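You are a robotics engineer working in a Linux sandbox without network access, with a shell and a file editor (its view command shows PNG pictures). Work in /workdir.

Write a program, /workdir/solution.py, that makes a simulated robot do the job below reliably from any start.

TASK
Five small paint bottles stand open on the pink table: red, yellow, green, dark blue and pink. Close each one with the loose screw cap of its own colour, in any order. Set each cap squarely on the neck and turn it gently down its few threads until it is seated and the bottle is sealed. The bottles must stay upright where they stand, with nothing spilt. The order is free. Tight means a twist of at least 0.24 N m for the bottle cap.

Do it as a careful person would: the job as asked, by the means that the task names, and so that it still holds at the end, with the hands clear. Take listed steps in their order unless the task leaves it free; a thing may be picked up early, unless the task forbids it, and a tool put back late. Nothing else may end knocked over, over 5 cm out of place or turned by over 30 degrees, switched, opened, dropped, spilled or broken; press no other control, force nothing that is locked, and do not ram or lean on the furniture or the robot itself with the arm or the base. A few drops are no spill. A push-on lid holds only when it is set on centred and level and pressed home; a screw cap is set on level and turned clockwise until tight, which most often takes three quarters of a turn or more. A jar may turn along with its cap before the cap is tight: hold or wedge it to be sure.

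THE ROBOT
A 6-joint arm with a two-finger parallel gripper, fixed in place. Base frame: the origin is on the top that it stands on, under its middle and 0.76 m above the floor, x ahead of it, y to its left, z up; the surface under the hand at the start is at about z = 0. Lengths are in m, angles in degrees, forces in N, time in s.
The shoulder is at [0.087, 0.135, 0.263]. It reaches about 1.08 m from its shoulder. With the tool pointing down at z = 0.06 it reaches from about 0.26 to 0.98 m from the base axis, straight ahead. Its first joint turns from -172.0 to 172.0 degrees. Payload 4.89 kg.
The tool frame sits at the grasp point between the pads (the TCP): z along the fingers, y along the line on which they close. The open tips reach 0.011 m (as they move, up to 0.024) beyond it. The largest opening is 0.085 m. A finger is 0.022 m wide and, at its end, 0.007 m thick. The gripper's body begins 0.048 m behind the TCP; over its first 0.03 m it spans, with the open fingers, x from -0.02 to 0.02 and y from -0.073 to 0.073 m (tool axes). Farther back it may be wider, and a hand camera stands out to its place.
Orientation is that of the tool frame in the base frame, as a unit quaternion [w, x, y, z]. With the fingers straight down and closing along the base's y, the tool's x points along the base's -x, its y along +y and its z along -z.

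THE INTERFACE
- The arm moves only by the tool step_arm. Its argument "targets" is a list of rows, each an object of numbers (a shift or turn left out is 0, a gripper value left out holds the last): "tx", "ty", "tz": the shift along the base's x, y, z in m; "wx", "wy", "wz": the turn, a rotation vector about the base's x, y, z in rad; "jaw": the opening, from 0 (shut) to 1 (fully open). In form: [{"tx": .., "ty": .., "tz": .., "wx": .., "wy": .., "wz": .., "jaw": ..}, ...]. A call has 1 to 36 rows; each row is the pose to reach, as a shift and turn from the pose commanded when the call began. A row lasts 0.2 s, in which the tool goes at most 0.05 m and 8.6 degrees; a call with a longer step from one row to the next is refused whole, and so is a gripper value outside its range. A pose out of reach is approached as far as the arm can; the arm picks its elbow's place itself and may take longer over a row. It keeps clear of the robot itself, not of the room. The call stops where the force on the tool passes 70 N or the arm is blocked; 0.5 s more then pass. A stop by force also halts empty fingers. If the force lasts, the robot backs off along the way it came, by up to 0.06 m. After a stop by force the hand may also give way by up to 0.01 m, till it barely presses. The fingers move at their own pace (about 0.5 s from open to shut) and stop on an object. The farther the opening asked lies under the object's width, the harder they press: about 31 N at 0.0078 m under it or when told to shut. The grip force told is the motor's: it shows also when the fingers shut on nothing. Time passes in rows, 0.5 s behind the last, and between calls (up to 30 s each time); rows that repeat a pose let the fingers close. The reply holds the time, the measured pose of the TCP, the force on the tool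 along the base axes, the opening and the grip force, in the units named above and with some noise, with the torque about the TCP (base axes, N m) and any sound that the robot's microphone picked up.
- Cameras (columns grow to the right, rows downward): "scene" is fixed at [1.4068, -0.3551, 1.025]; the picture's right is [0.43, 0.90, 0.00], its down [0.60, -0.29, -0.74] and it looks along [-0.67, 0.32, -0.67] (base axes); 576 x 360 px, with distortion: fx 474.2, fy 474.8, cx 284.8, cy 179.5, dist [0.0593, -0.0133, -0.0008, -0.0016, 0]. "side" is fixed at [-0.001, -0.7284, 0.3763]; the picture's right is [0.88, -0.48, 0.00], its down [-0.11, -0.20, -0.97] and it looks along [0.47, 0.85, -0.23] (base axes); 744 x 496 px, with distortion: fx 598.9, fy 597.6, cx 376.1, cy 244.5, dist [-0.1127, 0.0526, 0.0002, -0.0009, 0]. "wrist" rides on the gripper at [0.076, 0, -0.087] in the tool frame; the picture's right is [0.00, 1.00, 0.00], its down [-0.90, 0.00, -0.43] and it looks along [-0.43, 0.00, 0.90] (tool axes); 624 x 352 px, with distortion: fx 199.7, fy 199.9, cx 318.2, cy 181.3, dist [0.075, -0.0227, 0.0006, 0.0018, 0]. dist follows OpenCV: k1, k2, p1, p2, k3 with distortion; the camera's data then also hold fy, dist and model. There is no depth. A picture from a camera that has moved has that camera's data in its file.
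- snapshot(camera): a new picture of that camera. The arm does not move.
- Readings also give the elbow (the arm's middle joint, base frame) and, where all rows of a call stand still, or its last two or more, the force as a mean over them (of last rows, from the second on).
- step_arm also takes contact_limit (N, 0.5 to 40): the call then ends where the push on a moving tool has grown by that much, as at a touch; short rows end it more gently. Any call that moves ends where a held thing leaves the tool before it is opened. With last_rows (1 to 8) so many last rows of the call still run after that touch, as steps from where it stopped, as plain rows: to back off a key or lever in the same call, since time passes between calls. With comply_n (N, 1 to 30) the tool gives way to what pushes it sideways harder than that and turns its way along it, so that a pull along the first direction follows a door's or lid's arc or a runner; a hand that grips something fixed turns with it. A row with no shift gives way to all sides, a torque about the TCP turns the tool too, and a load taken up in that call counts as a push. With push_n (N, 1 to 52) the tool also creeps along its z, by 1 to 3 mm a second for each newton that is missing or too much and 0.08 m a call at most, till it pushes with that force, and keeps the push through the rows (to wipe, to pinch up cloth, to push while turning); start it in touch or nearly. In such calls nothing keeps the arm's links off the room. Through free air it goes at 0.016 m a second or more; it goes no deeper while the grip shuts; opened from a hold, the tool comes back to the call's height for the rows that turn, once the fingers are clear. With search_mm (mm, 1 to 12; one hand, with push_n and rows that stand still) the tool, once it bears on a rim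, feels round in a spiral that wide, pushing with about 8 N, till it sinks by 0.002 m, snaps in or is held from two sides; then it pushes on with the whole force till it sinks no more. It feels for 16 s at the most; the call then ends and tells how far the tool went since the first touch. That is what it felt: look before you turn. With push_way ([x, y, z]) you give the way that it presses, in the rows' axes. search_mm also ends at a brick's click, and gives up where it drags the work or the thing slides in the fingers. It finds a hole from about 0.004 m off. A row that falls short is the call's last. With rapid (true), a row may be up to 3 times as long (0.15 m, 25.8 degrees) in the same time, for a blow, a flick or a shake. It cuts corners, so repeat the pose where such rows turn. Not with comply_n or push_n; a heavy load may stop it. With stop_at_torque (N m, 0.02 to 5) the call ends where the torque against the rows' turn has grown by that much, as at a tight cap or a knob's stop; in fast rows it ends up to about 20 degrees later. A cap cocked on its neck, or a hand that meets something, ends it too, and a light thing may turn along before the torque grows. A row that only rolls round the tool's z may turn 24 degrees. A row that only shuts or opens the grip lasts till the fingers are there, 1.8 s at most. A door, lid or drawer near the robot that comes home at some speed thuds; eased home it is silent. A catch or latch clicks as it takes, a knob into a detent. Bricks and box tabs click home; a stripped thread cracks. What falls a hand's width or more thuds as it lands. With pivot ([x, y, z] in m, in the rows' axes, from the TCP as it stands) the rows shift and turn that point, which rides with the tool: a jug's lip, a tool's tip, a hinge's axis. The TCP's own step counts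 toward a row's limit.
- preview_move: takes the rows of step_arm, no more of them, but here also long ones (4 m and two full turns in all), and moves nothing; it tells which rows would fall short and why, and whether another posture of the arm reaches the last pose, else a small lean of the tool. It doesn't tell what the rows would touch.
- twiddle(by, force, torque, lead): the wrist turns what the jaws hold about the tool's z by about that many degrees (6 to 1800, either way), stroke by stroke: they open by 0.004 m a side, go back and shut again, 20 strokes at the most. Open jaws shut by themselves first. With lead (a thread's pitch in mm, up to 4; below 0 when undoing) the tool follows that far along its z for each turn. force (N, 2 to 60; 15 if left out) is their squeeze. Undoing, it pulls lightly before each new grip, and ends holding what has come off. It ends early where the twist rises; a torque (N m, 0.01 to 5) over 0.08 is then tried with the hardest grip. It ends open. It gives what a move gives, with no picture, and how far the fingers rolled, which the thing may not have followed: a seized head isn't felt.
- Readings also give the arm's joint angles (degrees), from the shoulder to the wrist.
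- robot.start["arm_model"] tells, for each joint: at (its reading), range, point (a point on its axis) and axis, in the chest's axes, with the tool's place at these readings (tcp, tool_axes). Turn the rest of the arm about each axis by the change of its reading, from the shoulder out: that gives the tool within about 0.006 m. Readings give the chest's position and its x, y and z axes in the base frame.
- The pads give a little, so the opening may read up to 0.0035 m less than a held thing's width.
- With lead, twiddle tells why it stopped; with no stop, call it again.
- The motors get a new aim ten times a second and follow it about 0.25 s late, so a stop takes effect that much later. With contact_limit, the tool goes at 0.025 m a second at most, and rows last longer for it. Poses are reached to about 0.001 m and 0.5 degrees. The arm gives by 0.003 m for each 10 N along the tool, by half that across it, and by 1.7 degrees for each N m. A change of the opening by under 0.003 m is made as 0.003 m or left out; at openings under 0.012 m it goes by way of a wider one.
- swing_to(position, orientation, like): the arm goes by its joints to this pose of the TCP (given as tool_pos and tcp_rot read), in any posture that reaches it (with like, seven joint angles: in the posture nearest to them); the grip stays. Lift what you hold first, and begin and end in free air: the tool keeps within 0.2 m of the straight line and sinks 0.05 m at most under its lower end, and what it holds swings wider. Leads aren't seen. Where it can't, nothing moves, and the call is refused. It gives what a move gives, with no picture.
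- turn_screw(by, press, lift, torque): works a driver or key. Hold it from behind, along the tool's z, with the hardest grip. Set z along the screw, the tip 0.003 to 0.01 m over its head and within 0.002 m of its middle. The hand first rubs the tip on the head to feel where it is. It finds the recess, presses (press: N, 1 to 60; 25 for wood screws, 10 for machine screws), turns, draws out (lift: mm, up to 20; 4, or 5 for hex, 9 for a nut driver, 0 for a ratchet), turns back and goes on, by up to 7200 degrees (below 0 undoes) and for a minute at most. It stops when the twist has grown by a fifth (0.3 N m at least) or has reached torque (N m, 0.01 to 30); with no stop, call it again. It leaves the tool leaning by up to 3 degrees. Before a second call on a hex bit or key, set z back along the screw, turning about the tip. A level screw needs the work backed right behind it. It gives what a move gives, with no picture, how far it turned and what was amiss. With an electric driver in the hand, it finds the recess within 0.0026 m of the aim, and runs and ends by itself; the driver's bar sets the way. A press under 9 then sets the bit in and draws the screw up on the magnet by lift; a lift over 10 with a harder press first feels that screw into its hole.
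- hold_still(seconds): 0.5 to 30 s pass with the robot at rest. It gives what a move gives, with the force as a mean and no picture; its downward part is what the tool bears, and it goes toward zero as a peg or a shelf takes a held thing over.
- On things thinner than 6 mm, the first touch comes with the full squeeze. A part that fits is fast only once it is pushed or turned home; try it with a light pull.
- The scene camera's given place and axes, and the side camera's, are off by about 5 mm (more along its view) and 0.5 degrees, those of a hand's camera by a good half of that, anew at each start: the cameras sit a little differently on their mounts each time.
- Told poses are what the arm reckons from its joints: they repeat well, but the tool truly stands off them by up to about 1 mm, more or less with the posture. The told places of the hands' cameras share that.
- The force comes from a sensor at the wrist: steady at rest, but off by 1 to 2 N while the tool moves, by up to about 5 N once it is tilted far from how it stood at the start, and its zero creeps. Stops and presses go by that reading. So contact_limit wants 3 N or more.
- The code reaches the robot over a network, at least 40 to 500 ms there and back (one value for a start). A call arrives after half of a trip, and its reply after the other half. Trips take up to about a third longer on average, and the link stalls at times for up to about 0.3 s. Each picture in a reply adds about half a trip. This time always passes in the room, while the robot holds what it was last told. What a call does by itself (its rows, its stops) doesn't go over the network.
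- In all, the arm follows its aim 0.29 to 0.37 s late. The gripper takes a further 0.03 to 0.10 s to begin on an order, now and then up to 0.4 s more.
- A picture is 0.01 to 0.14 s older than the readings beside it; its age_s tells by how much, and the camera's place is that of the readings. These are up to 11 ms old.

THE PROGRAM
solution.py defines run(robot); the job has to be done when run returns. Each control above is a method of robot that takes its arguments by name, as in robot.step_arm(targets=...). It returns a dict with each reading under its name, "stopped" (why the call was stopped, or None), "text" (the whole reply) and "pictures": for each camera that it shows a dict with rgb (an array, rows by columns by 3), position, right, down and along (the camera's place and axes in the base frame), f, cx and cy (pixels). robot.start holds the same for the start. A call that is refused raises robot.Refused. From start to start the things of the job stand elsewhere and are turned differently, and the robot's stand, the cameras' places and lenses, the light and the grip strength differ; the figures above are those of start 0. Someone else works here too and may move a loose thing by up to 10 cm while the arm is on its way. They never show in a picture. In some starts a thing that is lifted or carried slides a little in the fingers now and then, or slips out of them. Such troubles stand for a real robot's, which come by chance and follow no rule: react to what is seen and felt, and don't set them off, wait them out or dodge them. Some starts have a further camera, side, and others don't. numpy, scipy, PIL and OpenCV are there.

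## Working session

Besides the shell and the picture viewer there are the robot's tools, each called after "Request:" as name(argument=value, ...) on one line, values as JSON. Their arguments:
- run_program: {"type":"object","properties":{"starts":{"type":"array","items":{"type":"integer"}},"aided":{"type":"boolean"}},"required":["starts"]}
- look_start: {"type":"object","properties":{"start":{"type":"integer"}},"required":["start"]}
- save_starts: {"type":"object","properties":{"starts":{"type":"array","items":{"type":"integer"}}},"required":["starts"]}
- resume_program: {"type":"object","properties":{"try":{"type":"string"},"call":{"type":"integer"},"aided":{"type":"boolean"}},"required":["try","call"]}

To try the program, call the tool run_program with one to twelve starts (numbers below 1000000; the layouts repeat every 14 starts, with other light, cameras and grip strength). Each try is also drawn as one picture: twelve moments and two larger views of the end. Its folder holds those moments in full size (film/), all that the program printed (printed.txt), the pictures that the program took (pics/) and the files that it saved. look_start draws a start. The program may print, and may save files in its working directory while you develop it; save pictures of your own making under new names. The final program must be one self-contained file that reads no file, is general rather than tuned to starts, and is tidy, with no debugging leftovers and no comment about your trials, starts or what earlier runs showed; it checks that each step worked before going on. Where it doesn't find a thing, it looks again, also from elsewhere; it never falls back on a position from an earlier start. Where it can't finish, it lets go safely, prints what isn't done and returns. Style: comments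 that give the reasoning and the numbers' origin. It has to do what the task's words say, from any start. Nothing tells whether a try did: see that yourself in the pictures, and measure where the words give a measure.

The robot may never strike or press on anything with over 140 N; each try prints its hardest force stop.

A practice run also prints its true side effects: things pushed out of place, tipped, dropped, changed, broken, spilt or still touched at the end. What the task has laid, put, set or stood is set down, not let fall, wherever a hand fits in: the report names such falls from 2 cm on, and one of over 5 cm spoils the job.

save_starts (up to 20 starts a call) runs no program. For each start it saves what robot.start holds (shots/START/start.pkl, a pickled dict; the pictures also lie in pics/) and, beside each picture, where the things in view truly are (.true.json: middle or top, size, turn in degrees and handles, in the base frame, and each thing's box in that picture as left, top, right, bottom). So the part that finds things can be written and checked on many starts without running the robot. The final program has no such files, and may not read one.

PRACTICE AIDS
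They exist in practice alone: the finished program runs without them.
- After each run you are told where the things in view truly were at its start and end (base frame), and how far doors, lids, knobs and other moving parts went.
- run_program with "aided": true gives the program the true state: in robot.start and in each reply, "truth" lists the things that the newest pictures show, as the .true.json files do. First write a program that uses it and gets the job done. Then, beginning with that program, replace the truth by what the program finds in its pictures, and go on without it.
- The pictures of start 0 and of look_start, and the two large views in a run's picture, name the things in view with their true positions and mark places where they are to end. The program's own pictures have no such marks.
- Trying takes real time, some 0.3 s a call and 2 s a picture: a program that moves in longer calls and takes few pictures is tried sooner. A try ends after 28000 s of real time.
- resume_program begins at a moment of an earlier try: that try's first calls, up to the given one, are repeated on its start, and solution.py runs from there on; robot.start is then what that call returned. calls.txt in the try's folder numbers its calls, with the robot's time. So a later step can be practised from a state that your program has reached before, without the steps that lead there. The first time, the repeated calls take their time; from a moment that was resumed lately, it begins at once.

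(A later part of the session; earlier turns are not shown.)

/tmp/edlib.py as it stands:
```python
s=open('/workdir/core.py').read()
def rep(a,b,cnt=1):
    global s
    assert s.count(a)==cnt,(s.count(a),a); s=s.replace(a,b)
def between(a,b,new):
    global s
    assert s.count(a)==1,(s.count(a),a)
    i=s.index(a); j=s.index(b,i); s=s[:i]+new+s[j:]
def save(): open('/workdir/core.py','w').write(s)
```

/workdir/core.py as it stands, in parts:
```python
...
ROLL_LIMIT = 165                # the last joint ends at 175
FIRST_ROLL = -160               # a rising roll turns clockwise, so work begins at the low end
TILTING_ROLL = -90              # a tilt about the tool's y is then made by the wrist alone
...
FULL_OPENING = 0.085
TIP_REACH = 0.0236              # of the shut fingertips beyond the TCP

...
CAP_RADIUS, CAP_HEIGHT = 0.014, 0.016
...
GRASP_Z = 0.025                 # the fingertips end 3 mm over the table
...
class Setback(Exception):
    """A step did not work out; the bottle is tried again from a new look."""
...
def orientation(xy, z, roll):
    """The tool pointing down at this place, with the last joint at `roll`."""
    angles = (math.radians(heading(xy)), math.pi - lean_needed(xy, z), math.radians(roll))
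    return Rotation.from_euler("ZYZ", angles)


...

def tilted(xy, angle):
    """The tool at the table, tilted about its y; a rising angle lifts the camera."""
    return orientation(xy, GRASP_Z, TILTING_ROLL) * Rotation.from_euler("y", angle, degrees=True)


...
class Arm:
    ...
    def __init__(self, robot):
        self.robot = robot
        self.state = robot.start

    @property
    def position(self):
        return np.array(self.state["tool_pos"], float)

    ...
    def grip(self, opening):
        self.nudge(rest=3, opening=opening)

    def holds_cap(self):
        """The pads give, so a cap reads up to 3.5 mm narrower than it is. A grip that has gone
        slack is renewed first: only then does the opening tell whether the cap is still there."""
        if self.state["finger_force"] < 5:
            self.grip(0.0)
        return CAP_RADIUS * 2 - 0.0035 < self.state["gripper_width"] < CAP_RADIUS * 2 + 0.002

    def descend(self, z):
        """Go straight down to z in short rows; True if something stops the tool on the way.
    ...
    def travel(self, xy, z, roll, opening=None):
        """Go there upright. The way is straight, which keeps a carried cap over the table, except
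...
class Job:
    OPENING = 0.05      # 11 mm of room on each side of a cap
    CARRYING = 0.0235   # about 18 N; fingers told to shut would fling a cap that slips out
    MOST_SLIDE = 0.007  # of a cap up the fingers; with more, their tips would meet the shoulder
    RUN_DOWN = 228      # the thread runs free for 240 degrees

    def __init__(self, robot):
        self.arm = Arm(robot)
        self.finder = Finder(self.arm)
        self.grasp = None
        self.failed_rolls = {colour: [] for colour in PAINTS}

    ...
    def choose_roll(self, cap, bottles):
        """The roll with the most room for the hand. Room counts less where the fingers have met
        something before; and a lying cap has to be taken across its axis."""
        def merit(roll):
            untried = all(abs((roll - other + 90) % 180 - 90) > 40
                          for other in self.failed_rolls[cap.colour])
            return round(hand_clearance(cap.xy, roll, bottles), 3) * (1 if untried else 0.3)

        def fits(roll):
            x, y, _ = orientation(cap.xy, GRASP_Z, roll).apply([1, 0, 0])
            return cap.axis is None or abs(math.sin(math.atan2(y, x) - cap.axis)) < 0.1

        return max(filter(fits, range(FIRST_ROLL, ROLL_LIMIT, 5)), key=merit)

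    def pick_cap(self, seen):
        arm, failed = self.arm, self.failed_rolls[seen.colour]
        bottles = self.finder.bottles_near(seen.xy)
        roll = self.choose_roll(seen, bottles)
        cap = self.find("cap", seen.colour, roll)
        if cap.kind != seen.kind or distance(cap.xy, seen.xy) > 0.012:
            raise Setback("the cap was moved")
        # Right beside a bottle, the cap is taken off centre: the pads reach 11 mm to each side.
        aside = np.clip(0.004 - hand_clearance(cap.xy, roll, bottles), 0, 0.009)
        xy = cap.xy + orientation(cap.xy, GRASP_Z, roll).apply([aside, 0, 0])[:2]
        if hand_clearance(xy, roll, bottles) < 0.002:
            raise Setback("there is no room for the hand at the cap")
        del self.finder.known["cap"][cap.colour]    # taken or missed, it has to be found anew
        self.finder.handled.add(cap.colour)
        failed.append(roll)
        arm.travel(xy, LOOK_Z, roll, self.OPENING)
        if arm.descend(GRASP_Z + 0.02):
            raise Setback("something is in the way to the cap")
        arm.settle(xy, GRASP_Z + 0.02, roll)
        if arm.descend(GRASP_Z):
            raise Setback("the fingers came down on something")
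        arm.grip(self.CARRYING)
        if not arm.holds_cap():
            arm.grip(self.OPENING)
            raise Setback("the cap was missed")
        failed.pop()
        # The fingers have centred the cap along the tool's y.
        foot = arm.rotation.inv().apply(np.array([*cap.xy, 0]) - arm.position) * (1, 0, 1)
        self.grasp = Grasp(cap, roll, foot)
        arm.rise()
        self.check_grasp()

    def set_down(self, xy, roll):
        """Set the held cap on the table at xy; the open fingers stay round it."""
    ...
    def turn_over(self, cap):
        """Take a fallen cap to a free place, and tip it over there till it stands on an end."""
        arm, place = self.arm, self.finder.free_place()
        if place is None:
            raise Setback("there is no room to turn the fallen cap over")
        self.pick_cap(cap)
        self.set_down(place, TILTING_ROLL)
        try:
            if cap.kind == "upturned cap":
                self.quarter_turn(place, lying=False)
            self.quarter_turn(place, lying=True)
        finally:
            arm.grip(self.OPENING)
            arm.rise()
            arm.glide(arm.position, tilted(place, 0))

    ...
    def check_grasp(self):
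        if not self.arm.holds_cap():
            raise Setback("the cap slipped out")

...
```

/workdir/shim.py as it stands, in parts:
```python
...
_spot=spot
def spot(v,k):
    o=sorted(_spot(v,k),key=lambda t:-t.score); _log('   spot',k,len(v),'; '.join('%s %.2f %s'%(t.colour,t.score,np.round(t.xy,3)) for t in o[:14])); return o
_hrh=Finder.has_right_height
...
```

Request:
run_program(starts=[67,72], aided=true)

```text
start 67: the program crashed; ended at 60 s after 45 calls; force stops 0; side effects: none; picture: runs/029_start67/film.png
truly, at the start (base frame, m): bottle of green watercolour middle [0.78, 0.165, 0.055], turned -141.0 degrees; bottle of red watercolour middle [0.605, -0.234, 0.055], turned -89.0 degrees; bottle of yellow watercolour middle [0.786, -0.059, 0.055], turned 77.0 degrees; bottle of dark blue watercolour middle [0.31, -0.479, 0.055], turned 155.0 degrees; bottle of pink watercolour middle [0.601, 0.138, 0.055], turned 6.0 degrees; bottle cap middle [0.516, -0.233, 0.008], turned 45.0 degrees; bottle cap middle [0.41, -0.339, 0.008], turned 45.0 degrees; blue-hub syringe middle [0.227, -0.2, 0.005], turned 149.0 degrees; bottle cap middle [0.622, -0.127, 0.008], turned 45.0 degrees; blue-hub syringe plunger middle [0.195, -0.253, 0.007], slid to 0.0306 (shut 0.0, open 0.053); innermost cup of the lying stack middle [0.26, -0.002, 0.03], turned -13.0 degrees; stacked paper cup middle [0.261, 0.003, 0.029], turned 175.0 degrees; stacked paper cup middle [0.262, 0.009, 0.028], turned 154.0 degrees; stacked paper cup middle [0.263, 0.014, 0.027], turned -20.0 degrees; stacked paper cup middle [0.264, 0.02, 0.027], turned -5.0 degrees; stacked paper cup middle [0.265, 0.025, 0.026], turned -159.0 degrees
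truly, at the end (base frame, m): bottle of green watercolour middle [0.78, 0.165, 0.055], turned -141.0 degrees; bottle of red watercolour middle [0.605, -0.234, 0.055], turned -89.0 degrees; bottle of yellow watercolour middle [0.786, -0.059, 0.055], turned 77.0 degrees; bottle of dark blue watercolour middle [0.31, -0.479, 0.055], turned 155.0 degrees; bottle of pink watercolour middle [0.601, 0.138, 0.055], turned 6.0 degrees; bowl middle [0.743, 0.566, 0.026], turned 45.0 degrees; sponge middle [0.834, 0.452, 0.016]; needle guard middle [0.847, 0.382, 0.003], turned 115.0 degrees; lab beaker middle [0.605, 0.498, 0.048], turned 75.0 degrees; art brush middle [0.618, 0.766, 0.126], turned 63.0 degrees; yellow-hub syringe plunger middle [0.741, 0.328, 0.007], slid to 0.0255 (shut 0.0, open 0.053); art brush middle [0.588, 0.748, 0.125], turned 140.0 degrees; art brush middle [0.606, 0.769, 0.126], turned 95.0 degrees; art brush middle [0.591, 0.76, 0.126], turned 143.0 degrees; yellow-hub syringe middle [0.703, 0.286, 0.005], turned -42.0 degrees; tall glass middle [0.608, 0.747, 0.075], turned 45.0 degrees
truly, parts that move: blue-hub syringe plunger slides from 0 (shut) to 53 (open) mm: 30.6 at the start, 30.6 to 30.6 on the way, 30.6 at the end; turntable plate turns from 0 (shut) to 360 (open) degrees: -0 at the start, -0 to -0 on the way, -0 at the end; green-hub syringe plunger slides from 0 (shut) to 53 (open) mm: -0 at the start, -0 to -0 on the way, -0 at the end; yellow-hub syringe plunger slides from 0 (shut) to 53 (open) mm: 25.5 at the start, 25.5 to 25.5 on the way, 25.5 at the end
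Traceback (most recent call last):
  File "solution.py", line 1072, in run
    try: _run(_Robot(robot))
         ~~~~^^^^^^^^^^^^^^^
  File "solution.py", line 994, in run
    place=F.free_place(); rng=np.random.default_rng(int(1e4*abs(robot.start['pictures']['scene']['position'][0])))
  File "solution.py", line 567, in free_place
    if (bottle := self.find("bottle", colour))])
                  ~~~~~~~~~^^^^^^^^^^^^^^^^^^
  File "solution.py", line 516, in find
    self.survey()
    ~~~~~~~~~~~^^
  File "solution.py", line 556, in survey
    new = [thing for thing in (spot(views, kind, oblongs) if views else [])
                               ~~~~^^^^^^^^^^^^^^^^^^^^^^
TypeError: spot() takes 2 positional arguments but 3 were given

start 72: the program crashed; ended at 81 s after 51 calls; force stops 0; side effects: none; picture: runs/029_start72/film.png
truly, at the start (base frame, m): bottle of green watercolour middle [0.644, 0.193, 0.055], turned 102.0 degrees; bottle of red watercolour middle [0.472, -0.197, 0.055], turned -179.0 degrees; bottle of yellow watercolour middle [0.598, -0.304, 0.055], turned 113.0 degrees; bottle of dark blue watercolour middle [0.548, -0.155, 0.055], turned 158.0 degrees; bottle of pink watercolour middle [0.747, 0.007, 0.055], turned -161.0 degrees; bottle cap middle [0.445, -0.375, 0.008], turned 45.0 degrees; blue-hub syringe plunger middle [0.23, -0.288, 0.007], slid to 0.0306 (shut 0.0, open 0.053); blue-hub syringe middle [0.262, -0.235, 0.005], turned 149.0 degrees; bottle cap middle [0.552, -0.269, 0.008], turned 45.0 degrees; needle guard middle [0.164, -0.307, 0.003], turned 115.0 degrees; cocktail stick middle [0.191, -0.192, 0.001], turned 145.0 degrees; cocktail stick middle [0.167, -0.177, 0.001], turned 152.0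 degrees; innermost cup of the lying stack middle [0.296, -0.037, 0.03], turned -13.0 degrees; bottle cap middle [0.658, -0.163, 0.008], turned 45.0 degrees; stacked paper cup middle [0.297, -0.032, 0.029], turned 175.0 degrees; stacked paper cup middle [0.298, -0.027, 0.028], turned 154.0 degrees
truly, at the end (base frame, m): bottle of green watercolour middle [0.644, 0.193, 0.055], turned 102.0 degrees; bottle of red watercolour middle [0.472, -0.197, 0.055], turned -179.0 degrees; bottle of yellow watercolour middle [0.598, -0.304, 0.055], turned 113.0 degrees; bottle of dark blue watercolour middle [0.548, -0.155, 0.055], turned 158.0 degrees; bottle of pink watercolour middle [0.747, 0.007, 0.055], turned -161.0 degrees; bowl middle [0.778, 0.53, 0.026], turned 45.0 degrees; sponge middle [0.87, 0.417, 0.016]; art brush middle [0.653, 0.731, 0.126], turned 63.0 degrees; lab beaker middle [0.64, 0.463, 0.048], turned 75.0 degrees; art brush middle [0.624, 0.712, 0.125], turned 140.0 degrees; art brush middle [0.642, 0.733, 0.126], turned 95.0 degrees; art brush middle [0.626, 0.725, 0.126], turned 143.0 degrees; tall glass middle [0.644, 0.712, 0.075], turned 45.0 degrees; needle guard middle [0.882, 0.347, 0.003], turned 115.0 degrees; teaspoon middle [0.583, 0.562, 0.007], turned 15.0 degrees; yellow-hub syringe plunger middle [0.777, 0.293, 0.007], slid to 0.0255 (shut 0.0, open 0.053)
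truly, parts that move: blue-hub syringe plunger slides from 0 (shut) to 53 (open) mm: 30.6 at the start, 30.6 to 30.6 on the way, 30.6 at the end; turntable plate turns from 0 (shut) to 360 (open) degrees: -0 at the start, -0 to -0 on the way, -0 at the end; green-hub syringe plunger slides from 0 (shut) to 53 (open) mm: -0 at the start, -0 to -0 on the way, -0 at the end; yellow-hub syringe plunger slides from 0 (shut) to 53 (open) mm: 25.5 at the start, 25.5 to 25.5 on the way, 25.5 at the end
Traceback (most recent call last):
  File "solution.py", line 1072, in run
    try: _run(_Robot(robot))
         ~~~~^^^^^^^^^^^^^^^
  File "solution.py", line 994, in run
    place=F.free_place(); rng=np.random.default_rng(int(1e4*abs(robot.start['pictures']['scene']['position'][0])))
  File "solution.py", line 567, in free_place
    if (bottle := self.find("bottle", colour))])
                  ~~~~~~~~~^^^^^^^^^^^^^^^^^^
  File "solution.py", line 516, in find
    self.survey()
    ~~~~~~~~~~~^^
  File "solution.py", line 556, in survey
    new = [thing for thing in (spot(views, kind, oblongs) if views else [])
                               ~~~~^^^^^^^^^^^^^^^^^^^^^^
TypeError: spot() takes 2 positional arguments but 3 were given
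```

```bash
cd /workdir && sed -i -e 's/^def spot(v,k):/def spot(v,k,*a):/' -e 's/sorted(_spot(v,k),/sorted(_spot(v,k,*a),/' shim.py && cat core.py /tmp/exp3.py shim.py > solution.py; wc -l core.py; grep -n "_spot(v" solution.py | cut -c1-80
```

```text
989 core.py
1061:    o=sorted(_spot(v,k,*a),key=lambda t:-t.score); _log('   spot',k,len(v),
```

Request:
run_program(starts=[67,72], aided=true)

```text
start 67: the program ran to its end; ended at 2606 s after 1403 calls; force stops 0; side effects: none; picture: runs/030_start67/film.png
truly, at the start (base frame, m): bottle of green watercolour middle [0.78, 0.165, 0.055], turned -141.0 degrees; bottle of red watercolour middle [0.605, -0.234, 0.055], turned -89.0 degrees; bottle of yellow watercolour middle [0.786, -0.059, 0.055], turned 77.0 degrees; bottle of dark blue watercolour middle [0.31, -0.479, 0.055], turned 155.0 degrees; bottle of pink watercolour middle [0.601, 0.138, 0.055], turned 6.0 degrees; bottle cap middle [0.516, -0.233, 0.008], turned 45.0 degrees; bottle cap middle [0.41, -0.339, 0.008], turned 45.0 degrees; blue-hub syringe middle [0.227, -0.2, 0.005], turned 149.0 degrees; bottle cap middle [0.622, -0.127, 0.008], turned 45.0 degrees; blue-hub syringe plunger middle [0.195, -0.253, 0.007], slid to 0.0306 (shut 0.0, open 0.053); innermost cup of the lying stack middle [0.26, -0.002, 0.03], turned -13.0 degrees; stacked paper cup middle [0.261, 0.003, 0.029], turned 175.0 degrees; stacked paper cup middle [0.262, 0.009, 0.028], turned 154.0 degrees; stacked paper cup middle [0.263, 0.014, 0.027], turned -20.0 degrees; stacked paper cup middle [0.264, 0.02, 0.027], turned -5.0 degrees; stacked paper cup middle [0.265, 0.025, 0.026], turned -159.0 degrees
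truly, at the end (base frame, m): bottle of green watercolour middle [0.78, 0.165, 0.055], turned -150.0 degrees; bottle of red watercolour middle [0.604, -0.235, 0.055], turned -102.0 degrees; bottle of yellow watercolour middle [0.787, -0.059, 0.055], turned 59.0 degrees; bottle of dark blue watercolour middle [0.309, -0.478, 0.055], turned 148.0 degrees; bottle of pink watercolour middle [0.603, 0.139, 0.055], turned -2.0 degrees; bottle cap middle [0.603, 0.139, 0.106], turned 127.0 degrees; bottle cap middle [0.78, 0.165, 0.106], turned -54.0 degrees; scalloped card middle [0.405, 0.111, 0.001], turned 20.0 degrees; needle guard middle [0.677, 0.256, 0.005], turned -42.0 degrees; blank scalloped card middle [0.632, 0.352, 0.001], turned -155.0 degrees; spare paper cup middle [0.516, 0.41, 0.029], turned 65.0 degrees; yellow-hub syringe middle [0.703, 0.286, 0.005], turned -42.0 degrees; green-hub syringe middle [0.725, 0.257, 0.005], turned -49.0 degrees; green-hub syringe plunger middle [0.749, 0.277, 0.006], slid to -0.0 (shut 0.0, open 0.053); bottle cap middle [0.787, -0.059, 0.106], turned -55.0 degrees; yellow-hub syringe plunger middle [0.741, 0.328, 0.007], slid to 0.0255 (shut 0.0, open 0.053)
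truly, parts that move: blue-hub syringe plunger slides from 0 (shut) to 53 (open) mm: 30.6 at the start, 30.6 to 30.6 on the way, 30.6 at the end; turntable plate turns from 0 (shut) to 360 (open) degrees: -0 at the start, -0 to -0 on the way, -0 at the end; green-hub syringe plunger slides from 0 (shut) to 53 (open) mm: -0 at the start, -0 to -0 on the way, -0 at the end; yellow-hub syringe plunger slides from 0 (shut) to 53 (open) mm: 25.5 at the start, 25.5 to 25.5 on the way, 25.5 at the end
set up dark blue upturned [ 0.40948348 -0.33909992]
set up red lying [ 0.51477876 -0.23332144]
set up yellow lying [ 0.62076429 -0.12688385]
set up green beside upturned [0.76091625 0.20909716]
set up pink beside [0.55397691 0.13884496]
The dark blue bottle is closed and tight.
The red bottle is closed and tight.
The yellow bottle is closed and tight.
The green bottle is closed and tight.
The pink bottle is closed and tight.

start 72: the program ran to its end; ended at 3770 s after 1833 calls; force stops 0; side effects: none; picture: runs/030_start72/film.png
truly, at the start (base frame, m): bottle of green watercolour middle [0.644, 0.193, 0.055], turned 102.0 degrees; bottle of red watercolour middle [0.472, -0.197, 0.055], turned -179.0 degrees; bottle of yellow watercolour middle [0.598, -0.304, 0.055], turned 113.0 degrees; bottle of dark blue watercolour middle [0.548, -0.155, 0.055], turned 158.0 degrees; bottle of pink watercolour middle [0.747, 0.007, 0.055], turned -161.0 degrees; bottle cap middle [0.445, -0.375, 0.008], turned 45.0 degrees; blue-hub syringe plunger middle [0.23, -0.288, 0.007], slid to 0.0306 (shut 0.0, open 0.053); blue-hub syringe middle [0.262, -0.235, 0.005], turned 149.0 degrees; bottle cap middle [0.552, -0.269, 0.008], turned 45.0 degrees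; needle guard middle [0.164, -0.307, 0.003], turned 115.0 degrees; cocktail stick middle [0.191, -0.192, 0.001], turned 145.0 degrees; cocktail stick middle [0.167, -0.177, 0.001], turned 152.0 degrees; innermost cup of the lying stack middle [0.296, -0.037, 0.03], turned -13.0 degrees; bottle cap middle [0.658, -0.163, 0.008], turned 45.0 degrees; stacked paper cup middle [0.297, -0.032, 0.029], turned 175.0 degrees; stacked paper cup middle [0.298, -0.027, 0.028], turned 154.0 degrees
truly, at the end (base frame, m): bottle of green watercolour middle [0.642, 0.194, 0.055], turned 95.0 degrees; bottle of red watercolour middle [0.472, -0.197, 0.055], turned -179.0 degrees; bottle of yellow watercolour middle [0.599, -0.303, 0.055], turned 101.0 degrees; bottle of dark blue watercolour middle [0.55, -0.156, 0.055], turned 143.0 degrees; bottle of pink watercolour middle [0.748, 0.008, 0.055], turned -177.0 degrees; bottle cap middle [0.599, -0.303, 0.106], turned 14.0 degrees; bottle cap middle [0.55, -0.156, 0.106], turned 167.0 degrees; bottle cap middle [0.552, -0.264, 0.014], turned 83.0 degrees; bottle cap middle [0.748, 0.008, 0.106], turned 112.0 degrees
truly, parts that move: blue-hub syringe plunger slides from 0 (shut) to 53 (open) mm: 30.6 at the start, 30.6 to 30.6 on the way, 30.6 at the end; turntable plate turns from 0 (shut) to 360 (open) degrees: -0 at the start, -0 to -0 on the way, -0 at the end; green-hub syringe plunger slides from 0 (shut) to 53 (open) mm: -0 at the start, -0 to -0 on the way, -0 at the end; yellow-hub syringe plunger slides from 0 (shut) to 53 (open) mm: 25.5 at the start, 25.5 to 25.5 on the way, 25.5 at the end
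set up dark blue beside upturned [ 0.5591105  -0.11147382]
set up red lying [ 0.55228133 -0.2695064 ]
set up yellow lying [ 0.6577139 -0.1634407]
set up green beside [0.59807018 0.19526519]
set up pink upturned [0.87010852 0.04839957]
Setback at the dark blue bottle: the fingers came down on something.
Setback at the red bottle: there is no room for the hand at the cap.
The yellow bottle is closed and tight.
The green bottle is closed and tight.
The pink bottle is closed and tight.
Setback at the dark blue bottle: the fingers came down on something.
Setback at the red bottle: there is no room for the hand at the cap.
The dark blue bottle is closed and tight.
Setback at the red bottle: there is no room for the hand at the cap.
Setback at the red bottle: there is no room for the hand at the cap.
Setback at the red bottle: there is no room for the hand at the cap.
Setback at the red bottle: there is no room for the hand at the cap.
Not done: the red bottle (there is no room for the hand at the cap).
```

```bash
cd /workdir; grep -n -B7 "came down on" runs/030_start72/log.txt | sed -e 's/^[0-9]*[-:]//' -e 's/ T \[[^]]*\]//' -e 's/ t [0-9.]* d\[[^]]*\]//' -e 's/, /,/g' | cut -c1-220; grep -n -B4 "no room" runs/030_start72/log.txt | head -6 | cut -c1-200; grep -c PREVIEW runs/030_*/log.txt; grep -h "below.*cap" runs/030_*/log.txt | awk '{k=($2=="cap")?"cap":$2; if ($NF>0.3) n[k" "$(k=="cap"?3:4)]++} END{for(i in n) print i,n[i]}' | sort
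```

```text
558 upright_cap/turn_over/pick_cap/measure SNAP 173
   below upturned cap dark blue [ 0.5607 -0.1203] 0.79
559 upright_cap/turn_over/pick_cap/travel [0.5611,-0.112,0.1598] lean -0.2 0.0 roll 70.3 F [0.2,0.8,-0.9] w 0.0504 0.0  
560 upright_cap/turn_over/pick_cap/descend [0.5614,-0.1127,0.0453] lean -0.2 0.0 roll 70.3 F [1.1,1.0,-0.3] w 0.0504 0.0  
561 upright_cap/turn_over/pick_cap/settle/travel [0.5615,-0.1127,0.0455] lean 0.3 0.3 roll 69.5 F [0.6,0.7,0.1] w 0.0504 0.0  
562 upright_cap/turn_over/pick_cap/descend [0.5607,-0.1129,0.0268] lean 0.3 0.2 roll 69.6 F [-0.3,0.9,0.6] w 0.0504 0.1 TOUCH 
563 upright_cap/turn_over/pick_cap/descend [0.5608,-0.1132,0.0267] lean 0.2 0.1 roll 69.7 F [0.2,1.2,-0.1] w 0.0504 0.0 TOUCH 
>> Setback at the dark blue bottle: the fingers came down on something.
-
   below upturned cap dark blue [ 0.5603 -0.1202] 0.78
1256 upright_cap/turn_over/pick_cap/travel [0.5603,-0.1123,0.1605] lean 0.2 0.2 roll 69.8 F [0.1,0.3,-0.8] w 0.0504 0.1  
1257 upright_cap/turn_over/pick_cap/descend [0.5609,-0.1125,0.0455] lean 0.2 0.2 roll 69.8 F [0.5,0.6,0.0] w 0.0504 0.0  
1258 upright_cap/turn_over/pick_cap/settle/travel [0.5598,-0.113,0.0444] lean -0.3 0.0 roll 70.0 F [0.1,0.6,-0.4] w 0.0504 0.1  
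1259 upright_cap/turn_over/pick_cap/settle [0.5607,-0.1124,0.0453] lean -0.3 0.0 roll 70.1 F [0.5,-0.2,0.0] w 0.0504 0.1  
1260 upright_cap/turn_over/pick_cap/descend [0.5608,-0.1121,0.0267] lean -0.3 0.0 roll 70.1 F [-0.2,0.2,0.4] w 0.0504 0.0 TOUCH 
1261 upright_cap/turn_over/pick_cap/descend [0.5609,-0.1122,0.0267] lean -0.3 -0.1 roll 70.1 F [-0.3,0.4,0.9] w 0.0504 0.0 TOUCH 
>> Setback at the dark blue bottle: the fingers came down on something.
758-639 upright_cap/turn_over/pick_cap/measure/travel t 1383.1 d[68.7 -27.5 0.0] [0.6292, -0.2669, 0.1601] lean -0.3 0.0 roll -35.1 F [0.6, 0.3, -1.1] T [-0.04, 0.1, 0.02] w 0.0504 0.1  
759-640 upright_cap/turn_over/pick_cap/measure/travel t 1384.2 d[0.0 0.0 0.0] [0.6291, -0.2671, 0.1603] lean -0.2 0.0 roll -35.2 F [0.39, 0.4, -0.91] T [-0.03, 0.1, 0.03] w 0.0504 0.0  
760-641 upright_cap/turn_over/pick_cap/measure SNAP 208
761-   below lying cap red [ 0.5527 -0.2634] 0.64
762:>> Setback at the red bottle: there is no room for the hand at the cap.
--
runs/030_start67/log.txt:7
runs/030_start72/log.txt:13
cap dark 12
cap green 8
cap pink 8
cap red 6
cap yellow 8
lying red 19
lying yellow 9
upturned dark 16
upturned green 4
upturned pink 5
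upturned red 2
upturned yellow 4
```

```bash
cd /workdir && grep -n -B4 "came down on" runs/020_start77/log.txt | sed -e 's/^[0-9]*[-:]//' -e 's/ T \[[^]]*\]//' -e 's/ t [0-9.]* d\[[^]]*\]//' -e 's/, /,/g' | cut -c1-200; grep "height bottle" runs/020_start77/log.txt; cat > /tmp/ed.py <<'E'
exec(open('/tmp/edlib.py').read())
rep('''        self.state = robot.start

''','''        self.state = robot.start
        self.held_width = 2 * CAP_RADIUS

''')
rep('''    def holds_cap(self):''','''    def take(self, width):
        """Grip with about 18 N: fingers that are told to shut would fling a cap that slips out."""
        self.held_width = width
        self.grip(width - 0.0045)
        if not self.holds_cap():
            self.grip(OPENING)
            raise Setback("the cap was missed")

    def holds_cap(self):''')
rep('''CAP_RADIUS * 2 - 0.0035 < self.state["gripper_width"] < CAP_RADIUS * 2 + 0.002''','''-0.0035 < self.state["gripper_width"] - self.held_width < 0.002''')
rep('''    OPENING = 0.05      # 11 mm of room on each side of a cap
    CARRYING = 0.0235   # about 18 N; fingers told to shut would fling a cap that slips out
''','')
rep('''TIP_REACH =''','''OPENING = 0.05                  # 11 mm of room on each side of a cap
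TIP_REACH =''')
s=s.replace('self.OPENING','OPENING')
rep('''something before; and a lying cap has to be taken across its axis."""''','''something before; and a lying cap has to be taken squarely, by its sides or its ends."""''')
between('''        def fits(roll):''','''    def pick_cap''','''        return max((roll for roll in range(FIRST_ROLL, ROLL_LIMIT, 5)
                    if not 6 < askew(cap, roll) < 84), key=merit)

''')
rep('''def tilted(xy, angle):''','''def askew(cap, roll):
    """By how much (0 to 90) the pads stand off a lying cap's axis; 0 for a cap on its end."""
    if cap.axis is None:
        return 0.0
    x, y, _ = orientation(cap.xy, GRASP_Z, roll).apply([1, 0, 0])
    return abs((math.degrees(math.atan2(y, x) - cap.axis) + 90) % 180 - 90)


def tilted(xy, angle):''')
between('''        if arm.descend(GRASP_Z):
            raise Setback("the fingers came down on something")
        arm.grip(self.CARRYING)''','''        failed.pop()''','''        # A touch in the last 6 mm, as of the hand on a bottle's neck, still leaves enough to grip.
        if arm.descend(GRASP_Z) and arm.position[2] > GRASP_Z + 0.006:
            raise Setback("the hand came down on something")
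        arm.take(CAP_HEIGHT if askew(cap, roll) > 45 else 2 * CAP_RADIUS)
''')
rep('''        self.set_down(place, TILTING_ROLL)
''','''        self.set_down(place, TILTING_ROLL + (90 if arm.held_width == CAP_HEIGHT else 0))
        arm.travel(place, GRASP_Z, TILTING_ROLL)
''')
rep('''        arm.grip(self.CARRYING)
        self.check_grasp()
''','''        arm.take(2 * CAP_RADIUS)
''')
save()
E
python3 /tmp/ed.py && python3 -c "import core" && awk 'length>100{print FILENAME": "FNR}' core.py; grep -n "CARRYING" core.py; grep -n "^>> set up pink" -A3 runs/030_start72/log.txt | cut -c1-120;  grep -n "^>> Setback at the red" -B1 runs/030_start72/log.txt | head -3 | cut -c1-100;  grep -n "^>> set up pink" -B1 runs/030_start72/log.txt | cut -c1-60
```

```text
341 pick_cap/settle/travel [0.6939,-0.058,0.0446] lean 0.1 0.2 roll 110.1 F [-0.3,-0.3,1.3] w 0.0503 0.0  
342 pick_cap/settle [0.6929,-0.058,0.0459] lean 0.1 0.2 roll 110.0 F [-0.4,-0.3,1.1] w 0.0503 0.1  
343 pick_cap/descend [0.6932,-0.0578,0.027] lean -0.1 0.1 roll 110.1 F [0.5,0.2,1.8] w 0.0503 0.0 TOUCH 
344 pick_cap/descend [0.6933,-0.0579,0.0269] lean -0.2 0.1 roll 110.2 F [-0.3,-0.4,1.2] w 0.0503 0.0 TOUCH 
>> Setback at the green bottle: the fingers came down on something.
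   height bottle dark blue [ 0.1959 -0.4276] 0.44 True
   height bottle red [0.4843 0.0074] 0.54 True
   height bottle yellow [0.6538 0.0525] 0.67 True
   height bottle green [0.6022 0.1596] 0.73 True
   height bottle pink [ 0.6458 -0.1016] 0.46 True
476:>> set up pink upturned [0.87010852 0.04839957]
477-404 survey/travel t 926.5 d[-531.7 147.4 109.8] [0.338, 0.1948, 0.2797] lean 0.0 0.3 roll -23.6 F [0.5, 0.4, -0.7] T
478-405 survey SNAP 103
479-406 survey/travel t 929.3 d[60.7 -165.2 0.3] [0.3997, 0.0295, 0.2795] lean -0.3 -0.0 roll -22.9 F [0.1, 0.7, -0.9] T
761-   below lying cap red [ 0.5527 -0.2634] 0.64
762:>> Setback at the red bottle: there is no room for the hand at the cap.
--
475-403 rise t 921.1 d[0.0 0.0 144.5] [0.8702, 0.0476, 0.170
476:>> set up pink upturned [0.87010852 0.04839957]
```

```bash
cd /workdir && ls && wc -l core.py shim.py && cat shim.py
```

```text
__pycache__
core.py
core_015.py
core_018.py
core_020.py
core_024.py
dat.py
layouts.pkl
lg.sh
lib0.py
lib1.py
log.txt
mont.py
pics
runs
shim.py
shots
solution.py
start0
summ.py
sv.py
vis0.py
vis1.py
vis2.py
vis3.py
 1000 core.py
   52 shim.py
 1052 total


# ---- development logging
import sys as _sys, pickle as _pickle, traceback as _tb
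_LOG=open('log.txt','w'); _PICS=[]
def _log(*a): print(*a,file=_LOG,flush=True)
_print=print
def print(*a,**k):
    if 'file' not in k: _print('>>',*a,file=_LOG,flush=True)
    _print(*a,**k)
def _where():
    return '/'.join(f.name for f in _tb.extract_stack()[:-2] if f.name in dir(Job)+dir(Finder)+['step','release']+['descend','settle','grip','rise','travel','glide','tilt'] and f.name not in ('close','__init__','look_down','find','touch_with_cap','check_hints'))
class _Robot:
    def __init__(s,r): s.r=r; s.start=r.start; s.Refused=r.Refused; s.n=0; s.last=r.start
    def step_arm(s,**k):
        r=s.r.step_arm(**k); s.n+=1; s.last=r
        w,x,y,z=r['tcp_rot']; ax=Rotation.from_quat([x,y,z,w]).apply([0,0,1]); tt=''
        for t in r.get('truth') or []:
            if 'bottle' in t['name'] and np.hypot(t['centre'][0]-r['tool_pos'][0],t['centre'][1]-r['tool_pos'][1])<0.045:
                tt+=' | %s %s %.0f/%s'%('cap' if 'cap' in t['name'] else 'bot',t['centre'],t['yaw'],t['tilt'])
        extra=[l for l in r['text'].split('\n') if any(q in l.lower() for q in ('sound','heard','click','thud','crack'))]
        L=k['targets'][-1]
        _log(s.n,_where(),'t',r['time'],'d[%.1f %.1f %.1f]'%tuple(1e3*L[q] for q in('tx','ty','tz')),r['tool_pos'],'lean %.1f %.1f'%tuple(np.degrees(ax[:2])),'roll',r['joint angles'][-1],'F',r.get('mean force',r['contact_force']),'T',r['ft_torque'],'w',r['gripper_width'],r['finger_force'],('TOUCH' if 'changed by as much' in (r['stopped'] or '') else (r['stopped'] or '')[:90]),tt,*extra)
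        return r
    def preview_move(s,**k):
        r=s.r.preview_move(**k); s.n+=1; _log(s.n,'PREVIEW',r['text'][:150]); return r
    def snapshot(s,**k):
        r=s.r.snapshot(**k); s.n+=1
        _PICS.append(dict(n=s.n,where=_where(),pic=r['pictures']['wrist'],p=s.last['tool_pos'],q=s.last['tcp_rot'],truth=r.get('truth')))
        _log(s.n,_where(),'SNAP',len(_PICS))
        return r
_fit=View.fit
def _fit2(s,c,xy,reach):
    o=_fit(s,c,xy,reach)
    if reach==0.02: _log('   aside %.1f %.2f'%(1e3*distance(o[0],xy),o[1]))
    return o
View.fit=_fit2
_spot=spot
def spot(v,k,*a):
    o=sorted(_spot(v,k,*a),key=lambda t:-t.score); _log('   spot',k,len(v),'; '.join('%s %.2f %s'%(t.colour,t.score,np.round(t.xy,3)) for t in o[:14])); return o
_hrh=Finder.has_right_height
def _hrh2(s,k,t):
    o=_hrh(s,k,t); _log('   height',t.kind,t.colour,np.round(t.xy,4),'%.2f'%t.score,o); return o
Finder.has_right_height=_hrh2
_tb_=View.thing_below
def _tb2(s,k):
    t=_tb_(s,k); _log('   below',t.kind,t.colour,np.round(t.xy,4),'%.2f'%t.score); return t
View.thing_below=_tb2
_run=run
def run(robot):
    try: _run(_Robot(robot))
    finally: _pickle.dump(_PICS,open('pics.pkl','wb'))
```

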